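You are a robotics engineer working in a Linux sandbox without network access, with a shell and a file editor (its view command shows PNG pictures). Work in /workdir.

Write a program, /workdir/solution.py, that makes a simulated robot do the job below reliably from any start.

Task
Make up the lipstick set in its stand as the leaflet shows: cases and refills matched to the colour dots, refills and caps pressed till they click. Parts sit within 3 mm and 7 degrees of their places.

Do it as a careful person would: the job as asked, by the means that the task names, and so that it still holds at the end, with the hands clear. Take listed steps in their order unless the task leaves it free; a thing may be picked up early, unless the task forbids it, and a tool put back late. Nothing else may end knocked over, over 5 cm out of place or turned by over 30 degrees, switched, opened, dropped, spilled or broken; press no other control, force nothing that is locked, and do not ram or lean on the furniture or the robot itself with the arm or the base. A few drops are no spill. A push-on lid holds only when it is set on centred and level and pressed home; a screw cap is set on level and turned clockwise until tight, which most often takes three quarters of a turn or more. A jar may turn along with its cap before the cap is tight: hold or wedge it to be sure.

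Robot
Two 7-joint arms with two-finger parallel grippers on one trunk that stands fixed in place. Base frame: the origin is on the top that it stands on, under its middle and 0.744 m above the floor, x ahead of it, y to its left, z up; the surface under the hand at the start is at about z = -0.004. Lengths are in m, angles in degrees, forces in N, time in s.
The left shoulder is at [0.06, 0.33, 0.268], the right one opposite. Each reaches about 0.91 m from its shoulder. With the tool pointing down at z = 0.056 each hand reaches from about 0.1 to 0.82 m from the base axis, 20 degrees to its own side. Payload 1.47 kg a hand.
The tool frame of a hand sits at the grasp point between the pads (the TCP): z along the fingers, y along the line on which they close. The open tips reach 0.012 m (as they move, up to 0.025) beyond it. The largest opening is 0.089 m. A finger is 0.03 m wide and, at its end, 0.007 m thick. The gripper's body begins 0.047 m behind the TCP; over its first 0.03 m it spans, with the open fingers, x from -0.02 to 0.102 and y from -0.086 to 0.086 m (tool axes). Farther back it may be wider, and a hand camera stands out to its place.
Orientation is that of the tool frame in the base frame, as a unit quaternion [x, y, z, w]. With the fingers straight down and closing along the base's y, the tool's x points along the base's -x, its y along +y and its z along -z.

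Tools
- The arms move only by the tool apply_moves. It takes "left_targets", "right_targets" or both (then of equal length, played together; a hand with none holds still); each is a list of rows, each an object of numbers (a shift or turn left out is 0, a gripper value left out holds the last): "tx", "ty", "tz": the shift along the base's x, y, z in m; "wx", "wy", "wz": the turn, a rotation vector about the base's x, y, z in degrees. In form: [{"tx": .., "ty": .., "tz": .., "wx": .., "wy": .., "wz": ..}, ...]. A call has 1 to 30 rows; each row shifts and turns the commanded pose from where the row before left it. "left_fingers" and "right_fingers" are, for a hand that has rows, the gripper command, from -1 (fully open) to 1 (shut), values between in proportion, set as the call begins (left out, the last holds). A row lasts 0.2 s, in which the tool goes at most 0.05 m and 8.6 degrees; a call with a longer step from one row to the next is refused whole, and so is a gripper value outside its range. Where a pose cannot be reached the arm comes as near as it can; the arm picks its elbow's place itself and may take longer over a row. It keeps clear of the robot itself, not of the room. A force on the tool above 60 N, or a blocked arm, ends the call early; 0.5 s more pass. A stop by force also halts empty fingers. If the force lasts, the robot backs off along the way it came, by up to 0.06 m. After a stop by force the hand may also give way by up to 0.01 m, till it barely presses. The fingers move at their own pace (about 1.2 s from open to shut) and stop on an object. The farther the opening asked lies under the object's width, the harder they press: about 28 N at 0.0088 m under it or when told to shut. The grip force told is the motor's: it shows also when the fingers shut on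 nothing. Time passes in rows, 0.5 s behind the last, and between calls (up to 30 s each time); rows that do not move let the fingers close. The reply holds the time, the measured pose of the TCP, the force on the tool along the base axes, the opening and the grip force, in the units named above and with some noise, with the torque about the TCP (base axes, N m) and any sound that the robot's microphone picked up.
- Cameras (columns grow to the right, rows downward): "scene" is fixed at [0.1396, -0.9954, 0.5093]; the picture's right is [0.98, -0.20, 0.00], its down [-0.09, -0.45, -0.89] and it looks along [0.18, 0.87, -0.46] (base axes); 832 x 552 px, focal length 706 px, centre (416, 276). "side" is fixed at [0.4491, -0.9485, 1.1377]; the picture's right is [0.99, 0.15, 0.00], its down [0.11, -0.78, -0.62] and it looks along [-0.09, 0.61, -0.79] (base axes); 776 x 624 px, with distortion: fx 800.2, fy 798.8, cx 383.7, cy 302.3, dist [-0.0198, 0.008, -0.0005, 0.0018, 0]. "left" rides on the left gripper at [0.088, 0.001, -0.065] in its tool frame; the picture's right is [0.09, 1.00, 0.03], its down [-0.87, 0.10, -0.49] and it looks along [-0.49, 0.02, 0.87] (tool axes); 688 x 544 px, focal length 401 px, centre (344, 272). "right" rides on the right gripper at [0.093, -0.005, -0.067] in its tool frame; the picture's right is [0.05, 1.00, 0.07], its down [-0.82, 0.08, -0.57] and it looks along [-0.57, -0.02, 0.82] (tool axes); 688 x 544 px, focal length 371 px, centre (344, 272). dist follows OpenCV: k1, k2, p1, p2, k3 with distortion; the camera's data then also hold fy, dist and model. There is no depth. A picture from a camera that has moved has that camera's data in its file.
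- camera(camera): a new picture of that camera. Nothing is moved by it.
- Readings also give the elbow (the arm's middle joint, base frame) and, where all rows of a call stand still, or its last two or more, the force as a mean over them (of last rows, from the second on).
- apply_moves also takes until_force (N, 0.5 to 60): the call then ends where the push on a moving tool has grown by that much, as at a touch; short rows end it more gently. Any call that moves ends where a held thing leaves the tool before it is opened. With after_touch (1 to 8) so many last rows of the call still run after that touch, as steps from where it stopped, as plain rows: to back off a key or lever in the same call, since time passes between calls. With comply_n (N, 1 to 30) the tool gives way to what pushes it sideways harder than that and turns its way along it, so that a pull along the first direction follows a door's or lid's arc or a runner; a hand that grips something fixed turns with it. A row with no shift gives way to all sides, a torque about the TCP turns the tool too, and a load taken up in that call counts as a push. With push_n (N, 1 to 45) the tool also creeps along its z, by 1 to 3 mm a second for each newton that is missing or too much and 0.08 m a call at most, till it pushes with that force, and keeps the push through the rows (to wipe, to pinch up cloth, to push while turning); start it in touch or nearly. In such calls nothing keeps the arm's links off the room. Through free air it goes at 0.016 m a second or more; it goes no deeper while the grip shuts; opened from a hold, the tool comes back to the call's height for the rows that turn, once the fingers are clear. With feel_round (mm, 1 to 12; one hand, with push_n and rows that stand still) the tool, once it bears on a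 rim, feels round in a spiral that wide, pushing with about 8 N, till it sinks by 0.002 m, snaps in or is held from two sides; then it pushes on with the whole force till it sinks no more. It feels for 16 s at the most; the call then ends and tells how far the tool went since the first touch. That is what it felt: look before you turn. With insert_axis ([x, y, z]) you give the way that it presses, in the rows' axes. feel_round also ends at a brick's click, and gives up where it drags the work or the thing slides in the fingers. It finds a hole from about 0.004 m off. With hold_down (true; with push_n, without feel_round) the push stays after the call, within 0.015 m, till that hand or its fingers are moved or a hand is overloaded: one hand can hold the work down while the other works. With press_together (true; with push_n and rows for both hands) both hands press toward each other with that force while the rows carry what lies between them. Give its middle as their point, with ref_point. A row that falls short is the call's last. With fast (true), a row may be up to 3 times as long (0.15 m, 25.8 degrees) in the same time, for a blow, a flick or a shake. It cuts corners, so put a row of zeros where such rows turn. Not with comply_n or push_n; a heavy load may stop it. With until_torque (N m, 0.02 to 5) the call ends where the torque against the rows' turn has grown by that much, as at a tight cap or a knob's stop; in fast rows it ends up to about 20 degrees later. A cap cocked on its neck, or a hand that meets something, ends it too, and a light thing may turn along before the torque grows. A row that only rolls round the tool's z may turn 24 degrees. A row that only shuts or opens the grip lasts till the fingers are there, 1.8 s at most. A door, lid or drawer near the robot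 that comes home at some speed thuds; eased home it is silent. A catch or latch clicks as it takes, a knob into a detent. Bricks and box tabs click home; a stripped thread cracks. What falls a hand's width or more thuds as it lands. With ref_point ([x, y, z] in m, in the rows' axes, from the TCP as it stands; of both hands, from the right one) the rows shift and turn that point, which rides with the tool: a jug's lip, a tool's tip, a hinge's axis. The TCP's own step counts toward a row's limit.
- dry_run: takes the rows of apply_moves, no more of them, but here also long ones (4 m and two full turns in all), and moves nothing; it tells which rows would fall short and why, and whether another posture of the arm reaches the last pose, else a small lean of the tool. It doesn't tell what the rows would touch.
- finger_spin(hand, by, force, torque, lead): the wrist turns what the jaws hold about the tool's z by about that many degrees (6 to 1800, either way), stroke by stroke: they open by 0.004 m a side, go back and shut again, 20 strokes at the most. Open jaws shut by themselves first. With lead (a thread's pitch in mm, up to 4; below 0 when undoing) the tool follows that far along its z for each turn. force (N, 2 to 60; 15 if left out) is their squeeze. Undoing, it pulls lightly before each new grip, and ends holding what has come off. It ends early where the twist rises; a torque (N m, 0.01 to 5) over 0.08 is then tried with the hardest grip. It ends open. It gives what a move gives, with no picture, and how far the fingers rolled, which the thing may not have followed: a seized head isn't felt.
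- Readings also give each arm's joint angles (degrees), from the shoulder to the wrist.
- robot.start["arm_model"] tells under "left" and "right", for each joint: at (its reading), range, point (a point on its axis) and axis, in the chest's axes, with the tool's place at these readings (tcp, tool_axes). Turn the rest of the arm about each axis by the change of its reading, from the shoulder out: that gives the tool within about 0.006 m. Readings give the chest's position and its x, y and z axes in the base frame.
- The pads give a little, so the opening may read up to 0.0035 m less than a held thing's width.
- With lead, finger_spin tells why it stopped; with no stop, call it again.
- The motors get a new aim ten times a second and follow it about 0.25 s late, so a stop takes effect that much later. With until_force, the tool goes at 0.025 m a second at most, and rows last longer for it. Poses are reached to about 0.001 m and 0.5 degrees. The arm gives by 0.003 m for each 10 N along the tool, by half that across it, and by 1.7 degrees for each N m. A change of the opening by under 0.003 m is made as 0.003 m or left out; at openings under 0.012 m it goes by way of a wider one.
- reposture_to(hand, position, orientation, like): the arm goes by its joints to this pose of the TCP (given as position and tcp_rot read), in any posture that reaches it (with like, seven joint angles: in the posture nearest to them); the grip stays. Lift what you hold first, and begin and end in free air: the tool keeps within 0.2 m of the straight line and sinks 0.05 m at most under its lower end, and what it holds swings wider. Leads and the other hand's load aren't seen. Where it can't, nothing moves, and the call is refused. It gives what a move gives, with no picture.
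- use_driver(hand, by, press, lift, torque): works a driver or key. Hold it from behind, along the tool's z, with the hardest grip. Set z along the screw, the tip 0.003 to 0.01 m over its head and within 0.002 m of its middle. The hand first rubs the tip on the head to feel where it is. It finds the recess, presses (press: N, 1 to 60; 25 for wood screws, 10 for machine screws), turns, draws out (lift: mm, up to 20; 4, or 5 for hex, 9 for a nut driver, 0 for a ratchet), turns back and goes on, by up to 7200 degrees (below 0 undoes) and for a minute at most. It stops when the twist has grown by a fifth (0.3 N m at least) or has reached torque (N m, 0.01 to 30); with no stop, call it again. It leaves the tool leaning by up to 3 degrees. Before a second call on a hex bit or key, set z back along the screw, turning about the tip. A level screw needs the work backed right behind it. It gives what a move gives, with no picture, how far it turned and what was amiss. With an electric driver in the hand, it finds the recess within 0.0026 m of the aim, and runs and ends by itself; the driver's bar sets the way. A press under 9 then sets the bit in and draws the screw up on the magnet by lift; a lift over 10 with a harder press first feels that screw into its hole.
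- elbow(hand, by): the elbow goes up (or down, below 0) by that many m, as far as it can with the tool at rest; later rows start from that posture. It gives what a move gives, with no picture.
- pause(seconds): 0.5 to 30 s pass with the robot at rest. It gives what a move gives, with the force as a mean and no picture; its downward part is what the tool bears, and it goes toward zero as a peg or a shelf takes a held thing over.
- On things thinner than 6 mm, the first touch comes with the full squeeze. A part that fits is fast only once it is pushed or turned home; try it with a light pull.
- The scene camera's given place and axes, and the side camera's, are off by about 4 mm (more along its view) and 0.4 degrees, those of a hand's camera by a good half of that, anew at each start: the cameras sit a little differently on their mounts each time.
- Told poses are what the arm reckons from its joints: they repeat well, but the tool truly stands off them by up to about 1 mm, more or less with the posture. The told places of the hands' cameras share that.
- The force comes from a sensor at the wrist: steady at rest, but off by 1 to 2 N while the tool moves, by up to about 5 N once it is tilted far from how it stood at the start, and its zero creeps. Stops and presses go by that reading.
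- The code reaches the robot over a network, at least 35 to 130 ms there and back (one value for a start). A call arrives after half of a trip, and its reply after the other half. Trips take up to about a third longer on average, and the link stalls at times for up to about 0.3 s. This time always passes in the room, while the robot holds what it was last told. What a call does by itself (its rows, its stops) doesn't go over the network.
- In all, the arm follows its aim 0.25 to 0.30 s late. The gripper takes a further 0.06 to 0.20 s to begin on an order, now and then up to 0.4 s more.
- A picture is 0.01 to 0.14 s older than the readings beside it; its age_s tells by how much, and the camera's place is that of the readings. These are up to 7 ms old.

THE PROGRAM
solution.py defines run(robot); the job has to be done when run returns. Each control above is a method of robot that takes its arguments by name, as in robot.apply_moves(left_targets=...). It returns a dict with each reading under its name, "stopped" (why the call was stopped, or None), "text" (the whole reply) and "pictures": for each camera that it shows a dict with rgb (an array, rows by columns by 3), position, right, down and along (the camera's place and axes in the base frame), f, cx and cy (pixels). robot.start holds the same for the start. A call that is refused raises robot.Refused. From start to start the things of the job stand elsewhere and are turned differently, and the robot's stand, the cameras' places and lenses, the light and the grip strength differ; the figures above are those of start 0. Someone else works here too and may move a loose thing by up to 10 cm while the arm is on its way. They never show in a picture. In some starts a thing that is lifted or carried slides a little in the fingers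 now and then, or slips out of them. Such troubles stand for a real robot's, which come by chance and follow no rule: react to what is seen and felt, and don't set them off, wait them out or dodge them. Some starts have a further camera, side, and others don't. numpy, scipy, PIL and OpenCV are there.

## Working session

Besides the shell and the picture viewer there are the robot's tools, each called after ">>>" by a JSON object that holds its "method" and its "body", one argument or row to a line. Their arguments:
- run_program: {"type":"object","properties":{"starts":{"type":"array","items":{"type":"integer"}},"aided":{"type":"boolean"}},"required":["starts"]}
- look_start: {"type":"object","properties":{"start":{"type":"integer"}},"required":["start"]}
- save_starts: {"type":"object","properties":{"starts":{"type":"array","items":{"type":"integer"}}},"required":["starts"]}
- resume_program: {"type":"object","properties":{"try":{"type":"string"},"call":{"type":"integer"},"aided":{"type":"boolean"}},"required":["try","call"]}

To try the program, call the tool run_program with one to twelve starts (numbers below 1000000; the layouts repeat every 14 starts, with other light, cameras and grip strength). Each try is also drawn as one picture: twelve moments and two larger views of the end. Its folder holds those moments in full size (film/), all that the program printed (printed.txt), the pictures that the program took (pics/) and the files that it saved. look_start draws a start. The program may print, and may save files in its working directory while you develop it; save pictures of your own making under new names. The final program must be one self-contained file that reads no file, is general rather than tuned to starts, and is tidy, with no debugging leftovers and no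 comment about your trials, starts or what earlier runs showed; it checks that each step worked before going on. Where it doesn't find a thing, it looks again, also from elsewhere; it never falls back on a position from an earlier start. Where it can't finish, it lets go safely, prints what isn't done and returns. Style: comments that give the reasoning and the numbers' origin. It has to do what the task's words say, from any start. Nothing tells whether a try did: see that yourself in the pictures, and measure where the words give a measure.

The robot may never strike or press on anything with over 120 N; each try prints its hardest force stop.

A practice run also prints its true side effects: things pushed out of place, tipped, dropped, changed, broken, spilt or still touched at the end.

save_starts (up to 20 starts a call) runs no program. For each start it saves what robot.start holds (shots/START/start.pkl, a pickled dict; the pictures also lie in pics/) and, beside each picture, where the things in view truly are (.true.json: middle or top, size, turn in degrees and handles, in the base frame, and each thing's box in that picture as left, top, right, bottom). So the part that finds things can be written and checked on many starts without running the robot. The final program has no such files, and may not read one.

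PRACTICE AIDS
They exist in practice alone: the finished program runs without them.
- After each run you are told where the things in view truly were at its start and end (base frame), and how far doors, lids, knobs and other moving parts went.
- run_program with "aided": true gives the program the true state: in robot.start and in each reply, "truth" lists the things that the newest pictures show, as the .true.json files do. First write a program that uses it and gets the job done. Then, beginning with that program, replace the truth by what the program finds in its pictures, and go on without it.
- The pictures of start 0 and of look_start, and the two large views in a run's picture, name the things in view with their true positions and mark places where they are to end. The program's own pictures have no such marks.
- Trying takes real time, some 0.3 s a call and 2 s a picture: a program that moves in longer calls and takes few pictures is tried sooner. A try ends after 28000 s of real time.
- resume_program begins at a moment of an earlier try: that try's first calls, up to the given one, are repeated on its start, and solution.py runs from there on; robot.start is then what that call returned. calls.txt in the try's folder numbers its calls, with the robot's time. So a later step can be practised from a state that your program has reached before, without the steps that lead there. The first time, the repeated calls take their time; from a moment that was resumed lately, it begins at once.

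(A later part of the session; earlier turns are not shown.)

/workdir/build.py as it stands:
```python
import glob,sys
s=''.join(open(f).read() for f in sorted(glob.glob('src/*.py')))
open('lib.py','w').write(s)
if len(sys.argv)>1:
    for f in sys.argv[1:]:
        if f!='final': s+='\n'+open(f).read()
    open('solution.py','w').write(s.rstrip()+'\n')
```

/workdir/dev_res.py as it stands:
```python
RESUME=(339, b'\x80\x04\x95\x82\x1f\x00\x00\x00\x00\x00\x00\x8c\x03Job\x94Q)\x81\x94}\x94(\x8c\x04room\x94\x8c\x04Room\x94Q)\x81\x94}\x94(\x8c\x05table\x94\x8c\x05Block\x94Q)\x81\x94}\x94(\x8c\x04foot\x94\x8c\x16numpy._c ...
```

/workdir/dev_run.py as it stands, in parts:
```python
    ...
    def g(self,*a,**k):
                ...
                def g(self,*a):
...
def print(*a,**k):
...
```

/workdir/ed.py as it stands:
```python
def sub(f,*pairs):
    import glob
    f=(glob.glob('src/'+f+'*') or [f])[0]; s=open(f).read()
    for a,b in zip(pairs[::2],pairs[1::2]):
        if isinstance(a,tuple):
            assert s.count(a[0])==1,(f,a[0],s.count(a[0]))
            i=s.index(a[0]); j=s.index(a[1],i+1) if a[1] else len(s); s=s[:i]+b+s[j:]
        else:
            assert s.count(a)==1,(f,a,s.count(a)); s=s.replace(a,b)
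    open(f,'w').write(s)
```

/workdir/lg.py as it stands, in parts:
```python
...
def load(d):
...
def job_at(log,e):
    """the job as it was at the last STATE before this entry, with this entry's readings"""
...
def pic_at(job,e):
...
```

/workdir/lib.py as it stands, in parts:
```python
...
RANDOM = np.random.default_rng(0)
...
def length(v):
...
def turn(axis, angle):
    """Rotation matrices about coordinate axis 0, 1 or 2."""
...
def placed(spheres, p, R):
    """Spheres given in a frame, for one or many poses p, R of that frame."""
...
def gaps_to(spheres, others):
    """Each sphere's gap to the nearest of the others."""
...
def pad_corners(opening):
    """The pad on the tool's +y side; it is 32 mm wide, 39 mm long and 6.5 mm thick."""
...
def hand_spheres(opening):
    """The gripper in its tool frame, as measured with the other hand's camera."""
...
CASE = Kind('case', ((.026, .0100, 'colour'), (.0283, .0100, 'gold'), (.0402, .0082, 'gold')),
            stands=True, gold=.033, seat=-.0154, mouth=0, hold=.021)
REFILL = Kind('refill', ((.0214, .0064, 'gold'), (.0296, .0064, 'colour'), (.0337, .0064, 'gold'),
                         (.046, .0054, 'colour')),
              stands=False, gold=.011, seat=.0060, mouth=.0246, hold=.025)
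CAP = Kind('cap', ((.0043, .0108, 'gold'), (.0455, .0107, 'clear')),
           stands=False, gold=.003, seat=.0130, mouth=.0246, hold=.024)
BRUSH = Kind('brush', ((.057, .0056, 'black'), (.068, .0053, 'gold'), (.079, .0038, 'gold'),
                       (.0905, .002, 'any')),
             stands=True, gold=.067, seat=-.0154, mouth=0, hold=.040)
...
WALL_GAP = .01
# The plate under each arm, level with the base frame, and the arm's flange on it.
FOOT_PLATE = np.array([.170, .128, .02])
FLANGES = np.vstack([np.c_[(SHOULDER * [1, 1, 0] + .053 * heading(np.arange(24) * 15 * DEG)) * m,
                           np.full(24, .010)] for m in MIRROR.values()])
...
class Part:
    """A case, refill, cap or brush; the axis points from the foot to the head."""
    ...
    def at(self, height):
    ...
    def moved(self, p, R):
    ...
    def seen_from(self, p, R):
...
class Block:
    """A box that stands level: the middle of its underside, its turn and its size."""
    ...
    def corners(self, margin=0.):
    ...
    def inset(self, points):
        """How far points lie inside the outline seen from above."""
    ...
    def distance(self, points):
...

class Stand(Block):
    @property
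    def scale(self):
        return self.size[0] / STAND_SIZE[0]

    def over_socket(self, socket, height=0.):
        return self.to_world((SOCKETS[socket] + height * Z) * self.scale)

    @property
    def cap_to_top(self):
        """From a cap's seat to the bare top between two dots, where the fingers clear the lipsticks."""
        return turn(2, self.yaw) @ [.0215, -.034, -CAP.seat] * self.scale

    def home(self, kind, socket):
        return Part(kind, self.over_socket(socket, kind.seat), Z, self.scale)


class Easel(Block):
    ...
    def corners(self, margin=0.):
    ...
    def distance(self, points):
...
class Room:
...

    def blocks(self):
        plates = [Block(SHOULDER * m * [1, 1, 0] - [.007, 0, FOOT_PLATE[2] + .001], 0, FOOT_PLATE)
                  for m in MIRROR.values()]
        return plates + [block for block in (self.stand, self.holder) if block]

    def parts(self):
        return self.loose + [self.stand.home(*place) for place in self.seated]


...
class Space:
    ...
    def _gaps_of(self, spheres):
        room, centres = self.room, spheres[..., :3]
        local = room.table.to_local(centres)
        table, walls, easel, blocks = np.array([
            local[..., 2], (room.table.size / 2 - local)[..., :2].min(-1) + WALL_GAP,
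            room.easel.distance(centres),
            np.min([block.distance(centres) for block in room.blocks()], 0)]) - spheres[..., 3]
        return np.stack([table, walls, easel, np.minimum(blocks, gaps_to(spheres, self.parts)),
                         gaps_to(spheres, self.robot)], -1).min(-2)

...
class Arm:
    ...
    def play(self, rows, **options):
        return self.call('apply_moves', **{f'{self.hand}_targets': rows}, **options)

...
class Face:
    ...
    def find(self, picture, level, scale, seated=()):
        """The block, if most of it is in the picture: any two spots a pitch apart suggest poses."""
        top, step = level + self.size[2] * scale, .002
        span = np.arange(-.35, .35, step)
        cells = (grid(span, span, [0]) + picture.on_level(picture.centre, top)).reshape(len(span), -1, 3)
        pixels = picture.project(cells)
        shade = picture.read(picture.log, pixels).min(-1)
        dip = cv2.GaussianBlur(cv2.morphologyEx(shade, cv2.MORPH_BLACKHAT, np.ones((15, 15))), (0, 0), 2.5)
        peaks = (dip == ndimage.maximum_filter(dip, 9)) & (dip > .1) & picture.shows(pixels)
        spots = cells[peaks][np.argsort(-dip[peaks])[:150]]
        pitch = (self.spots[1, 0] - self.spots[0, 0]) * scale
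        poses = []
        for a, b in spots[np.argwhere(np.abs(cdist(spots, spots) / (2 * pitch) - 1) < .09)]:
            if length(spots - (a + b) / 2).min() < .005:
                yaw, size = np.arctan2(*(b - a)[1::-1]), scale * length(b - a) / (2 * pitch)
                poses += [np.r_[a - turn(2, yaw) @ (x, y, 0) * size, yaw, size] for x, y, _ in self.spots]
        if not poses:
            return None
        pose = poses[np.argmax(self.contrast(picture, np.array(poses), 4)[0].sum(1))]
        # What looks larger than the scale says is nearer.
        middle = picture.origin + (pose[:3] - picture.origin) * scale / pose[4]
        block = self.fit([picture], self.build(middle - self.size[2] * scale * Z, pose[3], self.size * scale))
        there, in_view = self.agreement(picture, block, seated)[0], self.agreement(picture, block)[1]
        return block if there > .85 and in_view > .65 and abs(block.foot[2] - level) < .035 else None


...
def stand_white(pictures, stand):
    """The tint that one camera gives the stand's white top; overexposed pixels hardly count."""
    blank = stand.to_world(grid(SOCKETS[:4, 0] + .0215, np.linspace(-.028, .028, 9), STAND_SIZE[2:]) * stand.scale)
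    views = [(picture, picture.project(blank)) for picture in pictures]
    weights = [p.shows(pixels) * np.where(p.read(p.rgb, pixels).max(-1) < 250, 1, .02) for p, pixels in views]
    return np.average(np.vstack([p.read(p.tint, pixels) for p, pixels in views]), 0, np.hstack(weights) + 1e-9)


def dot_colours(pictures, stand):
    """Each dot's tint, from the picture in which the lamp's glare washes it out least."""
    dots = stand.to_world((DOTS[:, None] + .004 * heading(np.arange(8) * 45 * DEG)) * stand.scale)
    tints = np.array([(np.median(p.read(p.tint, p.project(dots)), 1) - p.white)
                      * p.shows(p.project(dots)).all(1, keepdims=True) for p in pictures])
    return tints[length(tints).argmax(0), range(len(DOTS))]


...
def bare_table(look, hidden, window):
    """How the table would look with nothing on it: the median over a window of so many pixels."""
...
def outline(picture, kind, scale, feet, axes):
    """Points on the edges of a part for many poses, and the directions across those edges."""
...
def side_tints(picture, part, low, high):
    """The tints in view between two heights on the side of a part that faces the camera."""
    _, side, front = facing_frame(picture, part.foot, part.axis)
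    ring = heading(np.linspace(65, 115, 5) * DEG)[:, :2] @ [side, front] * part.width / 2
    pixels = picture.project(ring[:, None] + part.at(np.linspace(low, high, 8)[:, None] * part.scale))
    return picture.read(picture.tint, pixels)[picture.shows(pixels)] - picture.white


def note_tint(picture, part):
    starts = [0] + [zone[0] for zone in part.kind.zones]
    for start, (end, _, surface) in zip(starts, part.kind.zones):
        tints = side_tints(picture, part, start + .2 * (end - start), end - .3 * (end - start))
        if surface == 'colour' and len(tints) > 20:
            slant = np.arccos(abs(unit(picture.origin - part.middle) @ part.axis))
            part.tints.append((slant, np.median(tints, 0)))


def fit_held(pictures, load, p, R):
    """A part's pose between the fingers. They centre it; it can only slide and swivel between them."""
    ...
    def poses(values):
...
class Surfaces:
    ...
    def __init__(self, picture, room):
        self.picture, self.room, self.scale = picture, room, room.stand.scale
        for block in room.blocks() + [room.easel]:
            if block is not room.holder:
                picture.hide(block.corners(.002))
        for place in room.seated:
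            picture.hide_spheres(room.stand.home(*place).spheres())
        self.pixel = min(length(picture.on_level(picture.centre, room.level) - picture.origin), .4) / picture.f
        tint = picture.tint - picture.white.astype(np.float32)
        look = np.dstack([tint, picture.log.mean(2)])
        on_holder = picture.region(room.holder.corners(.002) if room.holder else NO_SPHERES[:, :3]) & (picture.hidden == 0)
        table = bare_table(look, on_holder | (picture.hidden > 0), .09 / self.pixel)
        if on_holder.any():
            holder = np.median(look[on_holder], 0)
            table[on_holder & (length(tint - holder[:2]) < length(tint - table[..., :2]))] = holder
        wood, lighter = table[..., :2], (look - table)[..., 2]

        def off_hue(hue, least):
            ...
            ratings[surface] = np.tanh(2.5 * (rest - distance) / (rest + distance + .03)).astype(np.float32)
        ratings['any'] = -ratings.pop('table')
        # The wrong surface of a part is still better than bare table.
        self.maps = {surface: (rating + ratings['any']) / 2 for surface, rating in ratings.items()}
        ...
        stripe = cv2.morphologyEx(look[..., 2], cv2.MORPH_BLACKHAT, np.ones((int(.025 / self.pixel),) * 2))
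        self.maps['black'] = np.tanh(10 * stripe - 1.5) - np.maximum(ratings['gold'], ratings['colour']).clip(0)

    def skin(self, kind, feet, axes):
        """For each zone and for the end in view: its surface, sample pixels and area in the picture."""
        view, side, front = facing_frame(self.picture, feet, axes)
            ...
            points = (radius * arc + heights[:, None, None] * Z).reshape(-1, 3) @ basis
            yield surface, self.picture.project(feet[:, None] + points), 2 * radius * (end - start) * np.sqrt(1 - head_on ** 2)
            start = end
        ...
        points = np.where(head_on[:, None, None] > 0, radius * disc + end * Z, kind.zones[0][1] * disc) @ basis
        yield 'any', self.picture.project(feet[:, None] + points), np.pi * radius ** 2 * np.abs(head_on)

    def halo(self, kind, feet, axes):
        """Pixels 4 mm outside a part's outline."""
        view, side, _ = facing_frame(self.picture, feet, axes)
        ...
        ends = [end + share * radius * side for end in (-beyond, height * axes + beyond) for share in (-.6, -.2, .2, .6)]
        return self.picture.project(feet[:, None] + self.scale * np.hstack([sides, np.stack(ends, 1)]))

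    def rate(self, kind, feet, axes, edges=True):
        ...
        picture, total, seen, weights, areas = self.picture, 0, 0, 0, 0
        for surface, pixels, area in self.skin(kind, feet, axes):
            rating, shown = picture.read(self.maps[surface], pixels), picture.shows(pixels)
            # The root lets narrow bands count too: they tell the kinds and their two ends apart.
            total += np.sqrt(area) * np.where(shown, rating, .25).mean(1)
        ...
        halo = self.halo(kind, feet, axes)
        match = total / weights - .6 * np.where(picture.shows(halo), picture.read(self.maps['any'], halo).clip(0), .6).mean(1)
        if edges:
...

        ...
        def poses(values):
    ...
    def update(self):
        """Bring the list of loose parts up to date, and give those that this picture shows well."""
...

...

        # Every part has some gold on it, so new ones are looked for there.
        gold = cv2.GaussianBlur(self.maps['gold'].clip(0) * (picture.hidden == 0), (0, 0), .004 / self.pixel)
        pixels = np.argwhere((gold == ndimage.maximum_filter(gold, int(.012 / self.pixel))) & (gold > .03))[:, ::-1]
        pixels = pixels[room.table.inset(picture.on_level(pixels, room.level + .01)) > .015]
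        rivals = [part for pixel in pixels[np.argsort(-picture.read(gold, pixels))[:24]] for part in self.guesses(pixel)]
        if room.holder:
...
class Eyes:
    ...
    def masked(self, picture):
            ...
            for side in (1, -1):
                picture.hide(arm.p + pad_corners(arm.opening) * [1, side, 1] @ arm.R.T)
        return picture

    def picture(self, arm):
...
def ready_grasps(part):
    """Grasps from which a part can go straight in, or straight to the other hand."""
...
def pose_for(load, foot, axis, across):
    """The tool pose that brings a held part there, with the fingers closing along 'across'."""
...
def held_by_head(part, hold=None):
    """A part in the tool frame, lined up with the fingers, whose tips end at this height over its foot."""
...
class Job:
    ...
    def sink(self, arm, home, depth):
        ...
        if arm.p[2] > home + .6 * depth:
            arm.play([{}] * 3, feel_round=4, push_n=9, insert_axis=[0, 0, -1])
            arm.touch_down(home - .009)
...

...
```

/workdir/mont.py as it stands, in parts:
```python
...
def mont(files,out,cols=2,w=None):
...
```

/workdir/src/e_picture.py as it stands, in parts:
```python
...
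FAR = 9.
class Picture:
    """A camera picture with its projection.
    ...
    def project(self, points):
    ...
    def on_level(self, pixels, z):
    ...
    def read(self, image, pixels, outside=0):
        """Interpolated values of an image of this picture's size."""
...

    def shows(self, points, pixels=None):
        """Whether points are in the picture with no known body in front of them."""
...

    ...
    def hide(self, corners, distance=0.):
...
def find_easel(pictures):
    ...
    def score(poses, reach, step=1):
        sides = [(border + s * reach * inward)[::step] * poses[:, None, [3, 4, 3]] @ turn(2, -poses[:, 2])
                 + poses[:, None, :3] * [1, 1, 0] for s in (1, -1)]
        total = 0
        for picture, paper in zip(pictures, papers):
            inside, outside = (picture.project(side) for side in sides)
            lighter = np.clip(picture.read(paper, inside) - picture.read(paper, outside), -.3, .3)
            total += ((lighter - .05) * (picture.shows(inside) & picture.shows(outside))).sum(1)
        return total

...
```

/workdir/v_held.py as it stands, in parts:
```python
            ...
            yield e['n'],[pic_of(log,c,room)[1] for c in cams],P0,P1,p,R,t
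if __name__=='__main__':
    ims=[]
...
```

```bash
cd /workdir && cat gt.py | head -50 && python - <<'E'
import ed
ed.sub('e_',
"""            inside, outside = (picture.project(side) for side in sides)
            lighter = np.clip(picture.read(paper, inside) - picture.read(paper, outside), -.3, .3)
""","""            lighter = np.clip(picture.at(paper, inside) - picture.at(paper, outside), -.3, .3)
""",
"""        sides = [(border + s * reach * inward)[::step] * poses[:, None, [3, 4, 3]] @ turn(2, -poses[:, 2])
                 + poses""","""        inside, outside = [(border + s * reach * inward)[::step] * poses[:, None, [3, 4, 3]] @ turn(2, -poses[:, 2])
                           + poses""",
"    def shows(self,","""    def at(self, image, points):
        return self.read(image, self.project(points))

    def shows(self,""")
ed.sub('f1',
"""        pixels = picture.project(cells)
        shade = picture.read(picture.log, pixels).min(-1)
""","""        shade = picture.at(picture.log, cells).min(-1)
""","picture.shows(pixels)\n        spots","picture.shows(cells)\n        spots",
("    views = [(picture, picture.project(blank))","def dot_colours"),
"""    weights = [p.shows(blank) * np.where(p.at(p.rgb, blank).max(-1) < 250, 1, .02) for p in pictures]
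    return np.average(np.vstack([p.at(p.tint, blank) for p in pictures]), 0, np.hstack(weights) + 1e-9)


""",
("    tints = np.array([(np.median(p.read","    return tints[length"),
"""    tints = np.array([(np.median(p.at(p.tint, dots), 1) - p.white) * p.shows(dots).all(1, keepdims=True) for p in pictures])
""")
ed.sub('f2',
("    pixels = picture.project(ring[:, None]","def note_tint"),
"""    points = ring[:, None] + part.at(np.linspace(low, high, 8)[:, None] * part.scale)
    return picture.at(picture.tint, points)[picture.shows(points)] - picture.white


""",
("        for block in room.blocks() + [room.easel]:","        for place in room.seated"),
"""        picture.hide(room.stand.corners(.002))
        for plate in FOOT_PLATES:
            picture.hide(plate.corners(.002), FAR / 2)
""",
"& (picture.hidden == 0)\n        table = bare_table(look, on_holder | (picture.hidden > 0),","& ~picture.hidden\n        table = bare_table(look, on_holder | picture.hidden,",
"""        ratings['any'] = -ratings.pop('table')
""","""        # Against the robot's greys, only gold and colour tell of a part.
        vivid = np.maximum(ratings['gold'], ratings['colour']).clip(0)
        ratings['any'] = np.where(picture.hidden, vivid, -ratings.pop('table'))
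        ratings['clear'][picture.hidden] = np.minimum(ratings['clear'][picture.hidden], .5)
""",
"np.tanh(10 * stripe - 1.5) - np.maximum(ratings['gold'], ratings['colour']).clip(0)","np.where(picture.hidden, .25, np.tanh(10 * stripe - 1.5)) - vivid",
"sample pixels and area","sample points and area",
"yield surface, self.picture.project(feet[:, None] + points),","yield surface, feet[:, None] + points,",
"yield 'any', self.picture.project(feet[:, None] + points),","yield 'any', feet[:, None] + points,",
'"""Pixels 4 mm outside','"""Points 4 mm outside',
"return self.picture.project(feet[:, None] + self.scale * np.hstack([sides, np.stack(ends, 1)]))","return feet[:, None] + self.scale * np.hstack([sides, np.stack(ends, 1)])",
"""        for surface, pixels, area in self.skin(kind, feet, axes):
            rating, shown = picture.read(self.maps[surface], pixels), picture.shows(pixels)
""","""        for surface, points, area in self.skin(kind, feet, axes):
            rating, shown = picture.at(self.maps[surface], points), picture.shows(points)
""",
"picture.read(self.maps['any'], halo)","picture.at(self.maps['any'], halo)",
"self.maps['gold'].clip(0) * (picture.hidden == 0)","self.maps['gold'].clip(0)",
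"""        pixels = pixels[room.table.inset(picture.on_level(pixels, room.level + .01)) > .015]
""","""        places = picture.on_level(pixels, room.level + .02)
        pixels = pixels[(room.table.inset(places) > .015) & picture.shows(places)]
""")
ed.sub('b_',
("# The plate under each arm, level","FLANGES ="),"# The flange at the foot of each arm.\n",
("    def blocks(self):","    def parts(self)"),"""    def blocks(self):
        return [block for block in (self.stand, self.holder) if block]

""",
"class Stand(Block):","""# The dark mat under each arm; parts may lie across its edge.
FOOT_PLATES = [Block(np.array([.053, y, -.012]), 0, np.array([.170, .128, .012])) for y in (.33, -.33)]


class Stand(Block):""")
ed.sub('c_',"np.min([block.distance(centres) for block in room.blocks()], 0)","np.min([block.distance(centres) for block in room.blocks() + [room.easel]], 0)")
ed.sub('g_',"""                picture.hide(arm.p + pad_corners(arm.opening) * [1, side, 1] @ arm.R.T)
""","""                pad = arm.p + pad_corners(arm.opening) * [1, side, 1] @ arm.R.T
                picture.hide(pad, length(pad - picture.origin).min())
        if self.room.easel:
            picture.hide(self.room.easel.corners(.004), self.room.easel.distance(picture.origin))
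""")
E
python build.py; nproc; cat > mk_held.py <<'E'
from lg import *
import multiprocessing as mp
def one(d):
    log=load(d); out=[]
    for i,e in enumerate(log):
        if e['name']!='held': continue
        k,sc,f0,a0,f1,a1,p,R,n=e['kw']
        cams=[c for c in log[:i] if c['name']=='camera'][-n:]
        kind=getattr(L,k.upper()); P0=L.Part(kind,f0,a0,sc)
        T=[t for c in cams for t in c['r'].get('truth') or [] if k in t['name'] and 'holder' not in t['name'] and L.length(P0.moved(p,R).middle-t['centre'])<.03]
        if not T: continue
        try: job=job_at(log,cams[0])
        except Exception: return out
        pcs=[]
        for c in cams:
            job.arms[0].readings.update(c['st']); pcs.append(pic_at(job,c)[0])
        org=log[i-1]['kw'] if log[i-1]['name']=='origins' else [q.origin for q in pcs]
        pcs=[min(pcs,key=lambda q:L.length(q.origin-o)) for o in org]
        out.append(dict(run=d[5:],n=e['n'],tag=e['tag'],k=k,sc=sc,f0=f0,a0=a0,f1=f1,a1=a1,p=p,R=R,t=T[-1],pics=[(dict(rgb=q.rgb.astype(np.uint8),position=o,right=q.axes[0],down=q.axes[1],along=q.axes[2],f=q.f,cx=q.centre[0]+.5,cy=q.centre[1]+.5),q.cover.astype(np.float16),q.white) for q,o in zip(pcs,org)]))
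    return out
D=[d for a in sys.argv[1:] for d in sorted(glob.glob('runs/'+a))]
with mp.Pool(4) as P: H=sum(P.map(one,D),[])
pickle.dump(H,open('held.pkl','wb')); print(len(H),sorted({h['run'] for h in H}))
E
time python mk_held.py '02[0-9]_*' '03[0-6]_*'
```

```text
from lg import *
from lib import *
exec(open('dev_truth.py').read())
ORD={0:([(288,32),(145,43),(101,-1),(57,204)],[(355,-252),(301,-387),(128,-67),(410,-485)]),
1:([(362,320),(481,532),(350,518),(581,405)],[(296,7),(127,-218),(177,118),(314,-191)]),
2:([(437,531),(134,205),(322,298),(352,262)],[(171,-113),(387,-68),(65,-92),(132,-42)]),
4:([(447,133),(285,323),(313,222),(484,37)],[(140,-125),(141,-250),(440,-311),(174,-292)]),
5:([(185,135),(200,390),(325,300),(453,392)],[(382,-320),(425,-253),(335,-352),(419,-182)]),
6:([(388,137),(291,216),(358,84),(244,67)],[(130,-136),(356,-291),(413,-252),(300,-477)]),
7:([(164,28),(292,152),(104,168),(124,-112)],[(126,-260),(175,-279),(471,-398),(377,-330)]),
8:([(404,213),(82,181),(328,69),(256,64)],[(293,-308),(389,-391),(316,-373),(212,-519)]),
9:([(17,516),(122,611),(56,254),(142,485)],[(350,12),(372,-99),(307,-92),(183,-20)]),
10:([(143,9),(222,9),(337,243),(189,-35)],[(115,-187),(116,-258),(430,-18),(185,-320)]),
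11:([(390,202),(455,497),(298,310),(349,366)],[(215,-104),(377,-300),(275,-151),(243,-243)]),
12:([(83,136),(143,203),(415,202),(310,149)],[(100,-180),(180,-192),(164,-249),(428,-266)]),
13:([(105,4),(227,-215),(472,217),(65,48)],[(468,-323),(297,-301),(154,-481),(192,-284)])}
TB=pickle.load(open('tables.pkl','rb'))
def true_room(log,s):
    s%=14; room=Room(Block(TB[s][0].copy(),TB[s][1],TABLE_SIZE)); room_from(room,alltruth(log))
    for P in room.loose:
        if P.kind in (CASE,REFILL) and s in ORD: P.socket=int(np.argmin(length(np.array(ORD[s][P.kind is REFILL])/1000-P.middle[:2])))
    return room
def dirs(*pats): return [(d,int(d.split('start')[1])) for p in pats for d in sorted(glob.glob('runs/'+p+('*' if 'start' not in p else '')),key=lambda d:int(d.split('start')[1]))]
def pics(log,room,tags=None):
    for e in log:
        if e['name']=='camera' and (tags is None or e['tag'] in tags):
            A=arms_of(log,e,room); arm=A[e['kw']['camera']=='right']
            yield e,arm,Eyes(None,A,room).masked(Picture(shot(e)))
def crop(pic,P,half=.035,out=80,im=None):
    u=pic.project(P); r=half*pic.f/((P-pic.origin)@pic.axes[2]); k=2*r/out
    M=np.array([[k,0,u[0]-r+k/2],[0,k,u[1]-r+k/2]])
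    return cv2.warpAffine(pic.rgb[:,:,::-1].astype(np.uint8) if im is None else im,M,(out,out),flags=cv2.INTER_CUBIC|cv2.WARP_INVERSE_MAP)
def pic_of(log,e,room=None):
    A=arms_of(log,e,room); arm=A[e['kw']['camera']=='right']
    return arm,Eyes(None,A,room).masked(Picture(shot(e),arm.R@arm.camera_error,arm.camera_white))
def pics(log,room,tags=None):
    for e in log:
        if e['name']=='camera' and (tags is None or e['tag'] in tags): yield (e,*pic_of(log,e,room))
KN={k.name:k for k in KINDS}
def room_at(log,n):
    S=[e for e in log if e['name']=='state']; d=([e for e in S if e['n']<=n] or S[:1])[-1]['kw']
    r=Room(*[b and c(*b) for c,b in zip((Block,Easel,Stand,Block),d['blocks'])],scale=d['scale'],colours=d['colours'])
    r.loose=[Part(KN[k],f,a,r.scale,list(t)) for k,f,a,t in d['loose']]; r.seated=[(KN[k],i) for k,i in d['seated']]
    for a,c in zip(arms_of(log,log[0]),d['cams']): a.camera_white[:]=c[3]
    return r
def overlay(p,T,half=.032,out=300,others=()):
    u=p.project(T.middle); r=half*p.f/((T.middle-p.origin)@p.axes[2]); k=2*r/out
    im=gam(crop(p,T.middle,half,out)).copy()
    for Q,col in [(o,(255,128,0)) for o in others]+[(T,(0,255,0))]:
        px=p.project(outline(p,Q.kind,Q.scale,Q.foot[None],Q.axis[None])[0][0])
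2multiprocessing.pool.RemoteTraceback: 
"""
Traceback (most recent call last):
  File "/workdir/mk_held.py", line 4, in one
    log=load(d); out=[]
  File "/workdir/lg.py", line 6, in load
    f=open(d+'/log.pkl','rb'); st={}; out=[]
FileNotFoundError: [Errno 2] No such file or directory: 'runs/020_start3/log.pkl'
"""

The above exception was the direct cause of the following exception:

Traceback (most recent call last):
  File "/workdir/mk_held.py", line 22, in <module>
    with mp.Pool(4) as P: H=sum(P.map(one,D),[])
                                ~~~~~^^^^^^^
FileNotFoundError: [Errno 2] No such file or directory: 'runs/020_start3/log.pkl'

real	0m14.063s
user	0m23.231s
sys	0m3.069s
```

```bash
cd /workdir && sed -i "s|glob.glob('runs/'+a))\]|glob.glob('runs/'+a)) if os.path.exists(d+'/log.pkl')]|; s/Pool(4)/Pool(2)/" mk_held.py && time python mk_held.py '02[0-9]_*' '03[0-6]_*'; free -g | head -2; df -h /workdir | tail -1
cat > t_held.py <<'E'
import os; os.environ['OMP_NUM_THREADS']=os.environ['OPENBLAS_NUM_THREADS']='1'
from lg import *
import multiprocessing as mp
cv2.setNumThreads(0)
H=pickle.load(open('held.pkl','rb'))
def pics(h):
    out=[]
    for s,c,w in h['pics']:
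        q=L.Picture(s,0.,w); q.cover=c.astype(np.float32); out.append(q)
    return out
def part(h,i): return L.Part(getattr(L,h['k'].upper()),h['f%d'%i],h['a%d'%i],h['sc'])
def err(h,P):
    W=P.moved(h['p'],h['R']); t=h['t']; return np.r_[(W.middle-t['centre'])@h['R']*1000,t['tilt']-np.degrees(np.arccos(min(1,abs(W.axis[2]))))]
def one(a):
    i,amp=a; h=H[i]; P0=part(h,0); rng=np.random.default_rng(i); L.RANDOM.bit_generator.state=rng.bit_generator.state
    if amp:
        sw=L.turn(1,rng.uniform(-25,25)*L.DEG*amp); piv=L.Z*.017
        P0=L.replace(P0,foot=piv+sw@(P0.foot-piv)+rng.uniform(-.005,.005,3)*[1,0,1]*amp,axis=sw@P0.axis)
    P=L.fit_held(pics(h),P0,h['p'],h['R']); return err(h,P0),err(h,P),P.foot,P.axis
if __name__=='__main__':
    amp=float(sys.argv[1]); I=list(range(0,len(H),int(sys.argv[2]) if len(sys.argv)>2 else 1))
    with mp.Pool(2) as P: R=P.map(one,[(i,amp) for i in I])
    pickle.dump(dict(zip(I,R)),open('held_out.pkl','wb'))
    G={}; nb=0
    for i,(e0,e,_,_) in zip(I,R):
        h=H[i]; bad=abs(e[3])>5 or abs(e[:3]).max()>4.5
        if bad:
            nb+=1
            if nb<=14: print(i,h['run'],h['n'],h['k'],h['tag'][:4],len(h['pics']),'prior',e0.round(),'new',e.round())
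        G.setdefault((h['k'],h['tag']),[]).append(np.r_[e,bad])
    for k,v in sorted(G.items()):
        v=np.array(v); g=v[v[:,4]==0]; print(k,len(v),'bad',int(v[:,4].sum()),'mean',g[:,:4].mean(0).round(1),'sd',g[:,:4].std(0).round(1))
E
time python t_held.py 0
```

```text
263 ['024_start3', '026_start3', '026_start5', '034_start5', '035_start0', '035_start1', '035_start2', '035_start4', '036_start10', '036_start11', '036_start12', '036_start13', '036_start6', '036_start7', '036_start8', '036_start9']
               total        used        free      shared  buff/cache   available
Mem:               3           0           1           0           1           3
/dev/vda        252G  5.0G   77G   7% /
6 024_start3 151 refill inse 1 prior [-6.  0.  8.  1.] new [-6.  0.  8. -0.]
7 024_start3 161 refill inse 1 prior [-6.  0.  9.  3.] new [-6.  0.  9.  3.]
8 024_start3 171 refill inse 1 prior [-6.  0. 10.  3.] new [-7.  0.  9.  3.]
148 036_start11 201 refill inse 2 prior [-6.  0. 13. 23.] new [-6.  0. 14. 23.]
149 036_start11 251 refill inse 2 prior [-6. -0. 12. 22.] new [-6. -0. 14. 22.]
168 036_start12 467 cap hand 2 prior [ 1. -0.  1. -0.] new [ 1. -0. -7. 17.]
170 036_start12 488 cap inse 2 prior [-8.  0. -3. 22.] new [-8.  0. -4. 21.]
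171 036_start12 499 cap inse 2 prior [-9.  1. -3. 21.] new [-8.  1. -0. 21.]
172 036_start12 520 cap inse 2 prior [-9.  1. -1. 18.] new [-9.  1. -2. 16.]
177 036_start12 668 cap hand 2 prior [ -3.   0.   8. -30.] new [ -1.   0.   5. -19.]
178 036_start12 681 cap inse 2 prior [-7. -0. -1. 29.] new [-7. -0. -2. 26.]
179 036_start12 695 cap inse 2 prior [-7.  0. -2. 26.] new [-7.  0. -3. 24.]
198 036_start13 480 cap hand 2 prior [ 1. -1. -0.  1.] new [ -1.  -1.   7. -25.]
219 036_start6 442 cap hand 2 prior [ 0. -1.  1. -0.] new [-0. -1. -1.  5.]
('brush', 'insert') 8 bad 0 mean [ 0.6 -0.1  1.7 -0.6] sd [0.8 0.3 0.5 0.5]
('cap', 'hand_over') 37 bad 4 mean [ 0.2 -0.2  1.5 -1. ] sd [0.8 0.4 0.8 1.7]
('cap', 'insert') 55 bad 5 mean [ 0.4 -0.1  1.1  0.2] sd [0.9 0.5 0.9 1.2]
('case', 'insert') 59 bad 0 mean [ 0.1 -0.1  1.2 -0.2] sd [0.5 0.5 0.6 0.4]
('refill', 'hand_over') 50 bad 0 mean [ 0.8 -0.1  0.8  0.1] sd [1.1 0.5 0.6 0.4]
('refill', 'insert') 54 bad 5 mean [ 0.3  0.  -0.3 -0.1] sd [0.7 0.5 0.6 0.9]
real	0m15.840s
user	0m23.758s
sys	0m3.774s

real	0m50.968s
user	1m35.249s
sys	0m2.094s
```

```bash
cd /workdir && cat > v_held.py <<'E'
from t_held import *
out=pickle.load(open('held_out.pkl','rb')); ims=[]
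for i in map(int,sys.argv[1:]):
    h=H[i]; P=L.replace(part(h,0),foot=out[i][2],axis=out[i][3]).moved(h['p'],h['R'])
    for q in pics(h):
        c=np.array(h['t']['centre']); u=q.project(c); r=.04*q.f/((c-q.origin)@q.axes[2]); k=2*r/300
        im=gam(cv2.warpAffine(q.rgb[...,::-1].astype(np.uint8),np.array([[k,0,u[0]-r+k/2],[0,k,u[1]-r+k/2]]),(300,300),flags=cv2.INTER_CUBIC|cv2.WARP_INVERSE_MAP)).copy()
        pts=L.outline(q,P.kind,P.scale,P.foot[None],P.axis[None])[0][0]
        for x,s in zip((q.project(pts)-u+r)/k,q.shows(pts)): cv2.circle(im,tuple(x.astype(int).tolist()),1,(0,255,0) if s else (0,0,255),-1)
        cv2.putText(im,str(i),(3,14),0,.5,(0,255,255)); ims.append(im)
mont(ims,'o.png',4)
E
python v_held.py 148 168 170 198 178 6; ./ov 036_start11 120 | sed -n 10,32p
```

```text
[96-96] sink True dz -0.6 0s
[99-108] take case [0.4547 0.4979 0.0167] left 1s
[118-118] sink True dz -0.1 0s
[121-129] take refill [ 0.2144 -0.1039 0.0028] left 1s
154 r rou=4 n=9 F [-0.6, -0.7, 1.0] w 0.0124 [': [-0.0023, 0.0011, -0.009]', 'stopped in row 3 (right hand): it sank and
[153-155] sink True dz 10.5 0s
[158-185] press_home right EXC 0s
185 Setback: the refill did not click.
[193-195] draw_off right True 0s
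[186-196] retrieve right None 0s
[205-205] sink True dz -1.2 0s
[208-235] press_home right EXC 0s
235 Setback: the refill did not click.
[243-245] draw_off right True 0s
[236-246] retrieve right None 0s
[255-255] sink True dz -0.1 0s
[258-285] press_home right EXC 0s
285 Setback: the refill did not click.
[293-295] draw_off right True 0s
[286-296] retrieve right None 0s
[297-302] put_down right None 0s
[303-304] gather refill [[0.376, -0.299, 0.59, 0.29], [0.243, -0.242, 0.46, -0.65], [0.274, -0.151, 0.43, -0.26], [0.358
[305-313] take refill [0.3584 0.0195 0.0028] right 1s
```

View /workdir/o.png

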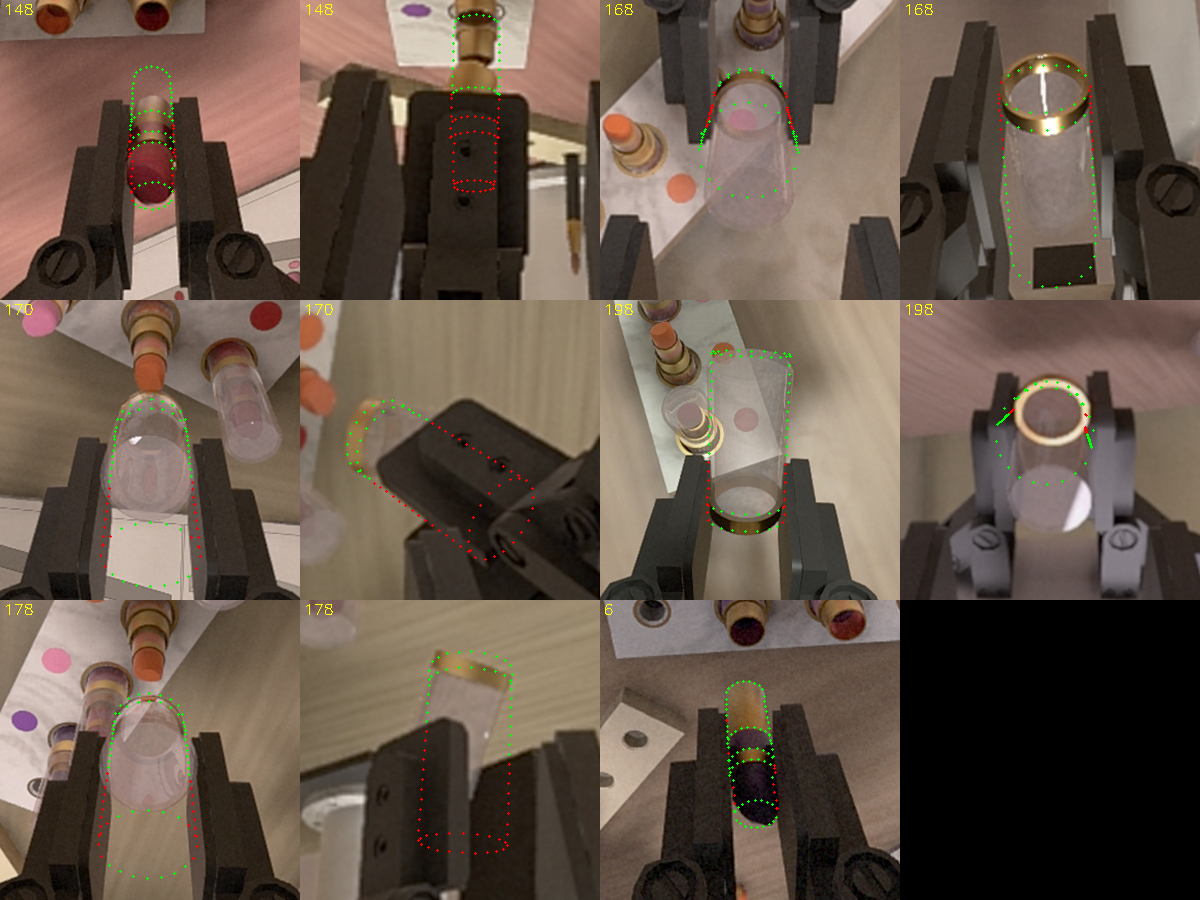

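```bash
cd /workdir && cat > z.py <<'E'
from t_held import *
from lib import *
for i,h in enumerate(H):
    e=err(h,part(h,0))
    if h['run'].endswith(('t3','t11')) or abs(e[3])>4 and '12' not in h['run']: print(i,h['run'][:3],h['n'],h['k'][:3],h['tag'][:4],e.round().astype(int),end=' | ')
print()
for kind in (REFILL,CAP,CASE,BRUSH):
  for sc in (.964,):
    P=Part(kind,np.array([.3,0,.006]),X,sc)
    for c,(o,(p,R)) in ready_grasps(P):
        load=P.seen_from(p,R); out=[]
        for play in (.016,.024):
          for ac in (Y,-Y,np.cross(load.axis,Y)):
            pose=pose_for(held_by_head(load),load.foot,load.axis,ac)
            T=placed(hand_spheres(P.width+play),*pose)
            out.append(round(1000*min(gaps_to(T,hand_spheres(w)).min() for w in (P.width,P.width+.016))))
        print(kind.name,load.axis.round(),out)
E
python z.py
```

```text
0 024 50 cas inse [0 0 1 0] | 1 024 69 cas inse [0 0 1 0] | 2 024 88 cas inse [-1  0  1  0] | 3 024 107 cas inse [-1  0  1  0] | 4 024 131 ref hand [0 0 0 0] | 5 024 141 ref inse [1 0 0 1] | 6 024 151 ref inse [-6  0  8  1] | 7 024 161 ref inse [-6  0  9  3] | 8 024 171 ref inse [-6  0 10  3] | 9 024 203 ref hand [1 0 1 0] | 10 024 216 ref inse [2 0 0 1] | 11 024 254 ref hand [-1  0  1  0] | 12 024 267 ref inse [1 0 0 5] | 13 024 299 ref hand [1 0 1 0] | 14 024 311 ref inse [-1  0  1  1] | 15 024 343 cap hand [1 0 2 2] | 16 024 355 cap inse [0 0 0 1] | 17 024 393 cap hand [0 0 1 0] | 18 024 405 cap inse [1 0 0 1] | 19 024 442 cap hand [ 0 -1  1  0] | 20 024 455 cap inse [1 0 0 1] | 21 024 491 cap hand [2 0 1 0] | 22 024 503 cap inse [0 0 2 1] | 23 024 534 bru inse [1 0 1 1] | 24 026 64 cas inse [-1  0  1  0] | 25 026 88 cas inse [-1  0  1  0] | 26 026 111 cas inse [-1  0  1  0] | 27 026 133 cas inse [1 0 0 0] | 28 026 157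 ref hand [0 0 1 0] | 29 026 217 ref hand [1 0 1 0] | 30 026 231 ref inse [0 0 0 0] | 31 026 305 ref hand [-1  0  1  0] | 32 026 319 ref inse [-1 -1  0  1] | 33 026 393 ref hand [1 0 1 0] | 34 026 408 ref inse [-1  1  0  0] | 142 036 49 cas inse [-1  0  1  0] | 143 036 70 cas inse [0 1 0 1] | 144 036 92 cas inse [-1  0  1  0] | 145 036 114 cas inse [-1  0  1  1] | 146 036 135 ref hand [0 1 1 0] | 147 036 149 ref inse [ 2  0 -1  0] | 148 036 201 ref inse [-6  0 13 23] | 149 036 251 ref inse [-6  0 12 22] | 150 036 320 ref hand [1 1 1 0] | 151 036 334 ref inse [ 0  0 -2  5] | 152 036 369 ref hand [1 1 1 0] | 153 036 383 ref inse [ 1  1 -2  0] | 
refill [-1.  0.  0.] [8, 8, 9, 9, 9, 9]
refill [ 1. -0.  0.] [8, -22, 6, 9, -22, 3]
cap [-1.  0.  0.] [8, 8, 8, 9, 9, 9]
cap [ 1. -0.  0.] [8, -23, 0, 9, -23, -3]
case [-1.  0.  0.] [5, 5, 5, 6, 6, 6]
case [ 1. -0.  0.] [5, -26, 1, 6, -26, -2]
brush [-1.  0.  0.] [23, 23, 23, 23, 23, 23]
brush [ 1. -0.  0.] [23, -7, 9, 23, -7, 6]
```

```bash
cd /workdir && ./sl 036_start11 149 170 150; ./sl 036_start11 183 206 120 | grep -v repos; python tr.py 036_start11 140 300 'refill$|stand|case'; python vz.py 036_start11 .306 .117 8
```

```text
149 camera right insert
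 held refill 2 change [-0.7 -0. 0.8] -0.6 err(tool) [ 1.3 0.1 -0.2] -0.7
150 r [-0.9 -0.7 -0.1] -> [306.6 115.9 143.1] F [0.3, -0.9, -0.3] w 0.0128 
151 r [ 0.3 -0.4 -21.3] for=5 -> [306.7 115.6 121.1] F [0.0, -0.6, -0.1] w 0.0128 
152 r [ 0.5 -0.4 -19.3] for=4 -> [307.7 114.1 101.4] F [0.3, -0.3, 0.0] w 0.0128 
153 r [ 0. 0. -32.4] for=4 -> [307.8 114.6 98. ] F [-0.2, -0.3, 0.1] w 0.0128 ['stop']
154 r rou=4 n=9 -> [306. 117.1 88.7] F [-0.6, -0.7, 1.0] w 0.0124 ['the right tool went since the first touch: [-0.0023, 0.0011, -0.009]', 'stopped in
155 r [ 0. 0. -19.7] for=4 -> [306. 117.6 88.5] F [-0.5, -0.9, 0.8] w 0.0124 ['stop']
[153-155] sink True dz 10.5 0s
156 r fin=0.48 -> [306. 117.6 88.4] F [-0.2, -0.6, 0.1] w 0.0224 
157 r [ 0. 0. 54.7] -> [306.5 117. 143.1] F [-0.2, -0.6, -0.3] w 0.0224 
[142-157] insert right None 1s
158 repos l -> [388.6 254.8 180.4] F [-0.1, 0.2, 0.2] w 0.0284 
159 repos r -> [306.2 115.2 142.6] F [-0.3, -0.5, -0.5] w 0.0224 
161 camera right press_home
162 r [ 4.4 -2.5 -44.1] for=5 -> [311. 112.4 98.3] F [-0.4, -0.6, 0.2] w 0.0224 
163 r [ 1.6 -0.8 -19.7] for=4 -> [312.5 112.1 79.1] F [-0.1, -0.5, 0.1] w 0.0224 
164 r fin=1 -> [312.5 112.1 79.1] F [-0.5, -0.2, 0.2] w 0.0124 
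165 r [-0.6 -1.1 -2.7] -> [312.5 112.3 79. ] F [-0.3, -0.7, 4.6] w 0.0124 
166 r [-0.6 -1.2 -2.7] -> [312.7 112.4 79. ] F [-0.5, -0.5, 7.5] w 0.0124 
167 r [-0.7 -1.2 -2.7] -> [312.6 112.3 78.9] F [-0.4, -0.6, 12.1] w 0.0124 
168 r [-0.7 -1.2 -2.7] -> [312.2 112.1 78.8] F [-0.3, -0.3, 15.7] w 0.0124 
169 r [-0.5 -1.1 -2.7] -> [312.4 112. 77.4] F [-0.7, 0.6, 17.5] w 0.0124 
170 r [-0.6 -1. -2.7] -> [311.9 111.6 75.4] F [-0.2, 0.6, 17.8] w 0.0124 
183 r [ 2.8 6.4 11.8] -> [312.3 111.7 85.2] F [-1.7, -1.1, 3.1] w 0.0124 
184 r fin=0.48 -> [312.4 111.6 84.4] F [-0.8, -0.6, 0.0] w 0.0224 
185 r [ 0. 0. 58.2] -> [312.6 111.6 142.4] F [0.1, -0.6, -0.3] w 0.0224 
[158-185] press_home right EXC 0s
185 Setback: the refill did not click.
186 r fin=0.44 -> [312.7 111.6 142.4] F [-0.1, -0.3, 0.0] w 0.0256 
189 camera right retrieve
190 r [ -0.2 -0. -43.7] for=5 -> [313. 111.5 98.4] F [-0.1, -0.7, -0.3] w 0.0256 
191 r [ -0.5 0.1 -19.5] for=4 -> [312.2 111.5 78.9] F [0.0, -0.5, 0.2] w 0.0256 
192 r fin=1 -> [312.2 111.5 78.9] F [-0.1, -0.6, -0.2] w 0.0128 
193 r [0. 0. 4.] for=4 -> [312.2 111.7 83.3] F [-0.3, -0.6, -0.5] w 0.0128 
194 r [-0. 0. 9.5] -> [311.7 111.6 93.4] F [-0.2, -0.7, -0.7] w 0.0128 
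195 camera right draw_off
[193-195] draw_off right True 0s
196 r [ 0. 0. 49.2] -> [311.7 111.8 141.9] F [-0.1, -0.9, -0.5] w 0.0128 
[186-196] retrieve right None 0s
200 camera left insert
201 camera right insert
 held refill 2 change [ 0.1 -0.1 1. ] 0.1 err(tool) [-6.3 0.4 14. ] 22.8
202 r [ 0.4 1.1 -0. ] -> [312.7 112.8 144. ] F [-0.2, -0.8, -0.3] w 0.0128 
203 r [ -0.1 -0.2 -20.1] for=5 -> [312.4 113. 124.3] F [-0.1, -0.6, -0.2] w 0.0128 
204 r [ 0.1 -0.6 -20.4] for=4 -> [312.7 112.2 103. ] F [-0.3, -0.7, -0.1] w 0.0128 
205 r [ 0. 0. -31.9] for=4 -> [312.5 112.7 78.9] F [-0.4, -0.5, 0.4] w 0.0128 ['stop']
[205-205] sink True dz -1.2 0s
206 r fin=0.48 -> [312.4 111.7 79. ] F [-0.1, -0.4, -0.3] w 0.0224 
148 refill [309 115 115] t0
161 case [313 111  27] t0; case [285  78  27] t0; case [257  44  27] t0; case [230  10  27] t0; refill [307 116  64] t24; stand [253  50   9] t0
195 refill [307 115  78] t23
200 refill [307 115 129] t23
```

View /workdir/o.png

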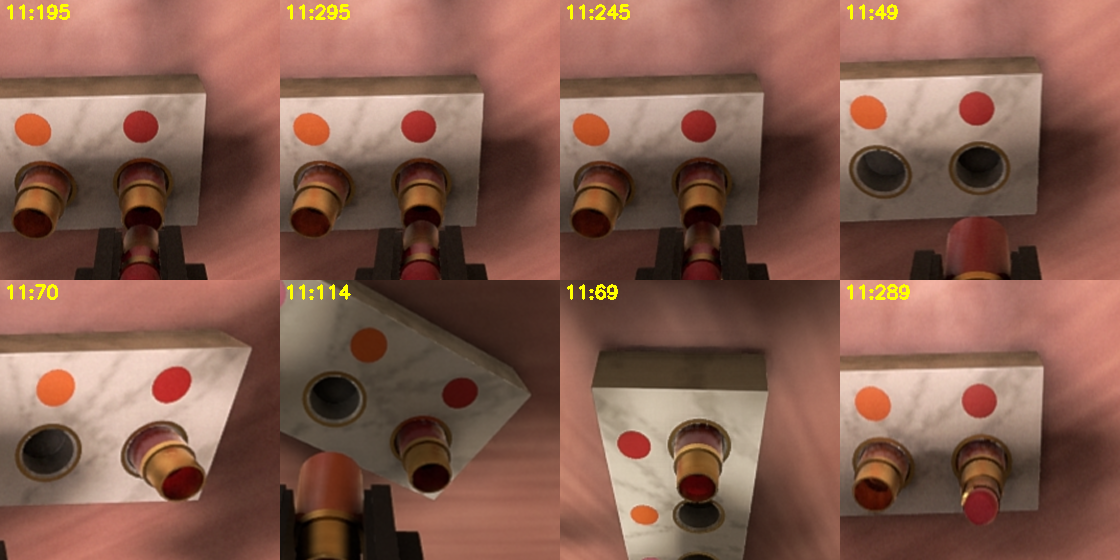

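```bash
cd /workdir && cat > t_aim.py <<'E'
from lg import *
import multiprocessing as mp
def one(d):
    log=load(d); out=[]
    for i,e in enumerate(log):
        if e['name']!='held' or e['tag']!='insert': continue
        k,sc,f0,a0,f1,a1,p,R,n=e['kw']; kind=getattr(L,k.upper()); P=L.Part(kind,f1,a1,sc)
        cams=[c for c in log[:i] if c['name']=='camera'][-2:]; h=cams[-1]['kw']['camera']
        TT=[t for c in cams for t in c['r'].get('truth') or []]
        T=[t for t in TT if k in t['name'] and 'holder' not in t['name'] and L.length(P.moved(p,R).middle-t['centre'])<.01]
        nxt=next((x for x in log[i+1:] if x['tag']=='sink' or x['name']=='state'),None)
        if not T or not nxt or nxt['name']=='state': continue
        j=[id(x) for x in log].index(id(nxt)); pre=log[j-1]; rows=pre['kw'][h+'_targets']
        aimed=np.array(log[j-2]['st'][h+'_position'])+[sum(r[c] for r in rows) for c in('tx','ty','tz')]
        at=np.array(pre['st'][h+'_position']); R2=Rot.from_quat(pre['st'][h+'_tcp_rot']).as_matrix()
        foot=aimed+R2@P.foot
        S=[t for t in TT if t['name'].endswith('stand')]
        if not S: continue
        C=[np.array(t['centre']) for t in TT if 'case' in t['name'] and t['centre'][2]<.05 and L.length((t['centre']-foot)[:2])<.015]
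        s=S[-1]; so=[np.array(s['centre'])+L.turn(2,s['turn']*L.DEG+f)@(x*sc) for x in L.SOCKETS for f in (0,np.pi)]
        tgt=C[0] if C else min(so,key=lambda x:L.length((x-foot)[:2]))
        F=lambda v:((v*[1,1,0])@R2)[:2]*1000
        es,ep,ex=F(foot-tgt),F(T[-1]['centre']-P.moved(p,R).middle),F(at-aimed)
        out.append((d[5:],e['n'],k,h[0],es,ep,ex,'feel_round' in log[j+1]['kw'],T[-1]['tilt']))
    return out
D=[d for a in sys.argv[1:] for d in sorted(glob.glob('runs/'+a)) if os.path.exists(d+'/log.pkl')]
with mp.Pool(2) as P: A=sum(P.map(one,D),[])
for d,n,k,h,es,ep,ex,fr,t in A:
    if fr or L.length(es+ep+ex)>2.5: print(d[:3],d[9:],n,k,h,'stand',es.round(1),'part',ep.round(1),'exec',ex.round(1),'sum',(es+ep+ex).round(1),'*'*fr)
for k in('case','refill','cap','brush'):
    V=np.array([np.r_[a[4],a[5],a[6],a[4]+a[5],a[4]+a[5]+a[6]] for a in A if a[2]==k])
    if len(V): print(k,len(V),sum(a[7] for a in A if a[2]==k),'mean',V.mean(0).round(1),'sd',V.std(0).round(1))
E
python t_aim.py '03[56]_*'
```

```text
multiprocessing.pool.RemoteTraceback: 
"""
Traceback (most recent call last):
  File "/workdir/t_aim.py", line 20, in one
    s=S[-1]; so=[np.array(s['centre'])+L.turn(2,s['turn']*L.DEG+f)@(x*sc) for x in L.SOCKETS for f in (0,np.pi)]
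                                                ~^^^^^^^^
KeyError: 'turn'
"""

The above exception was the direct cause of the following exception:

Traceback (most recent call last):
  File "/workdir/t_aim.py", line 27, in <module>
    with mp.Pool(2) as P: A=sum(P.map(one,D),[])
                                ~~~~~^^^^^^^
KeyError: 'turn'
```

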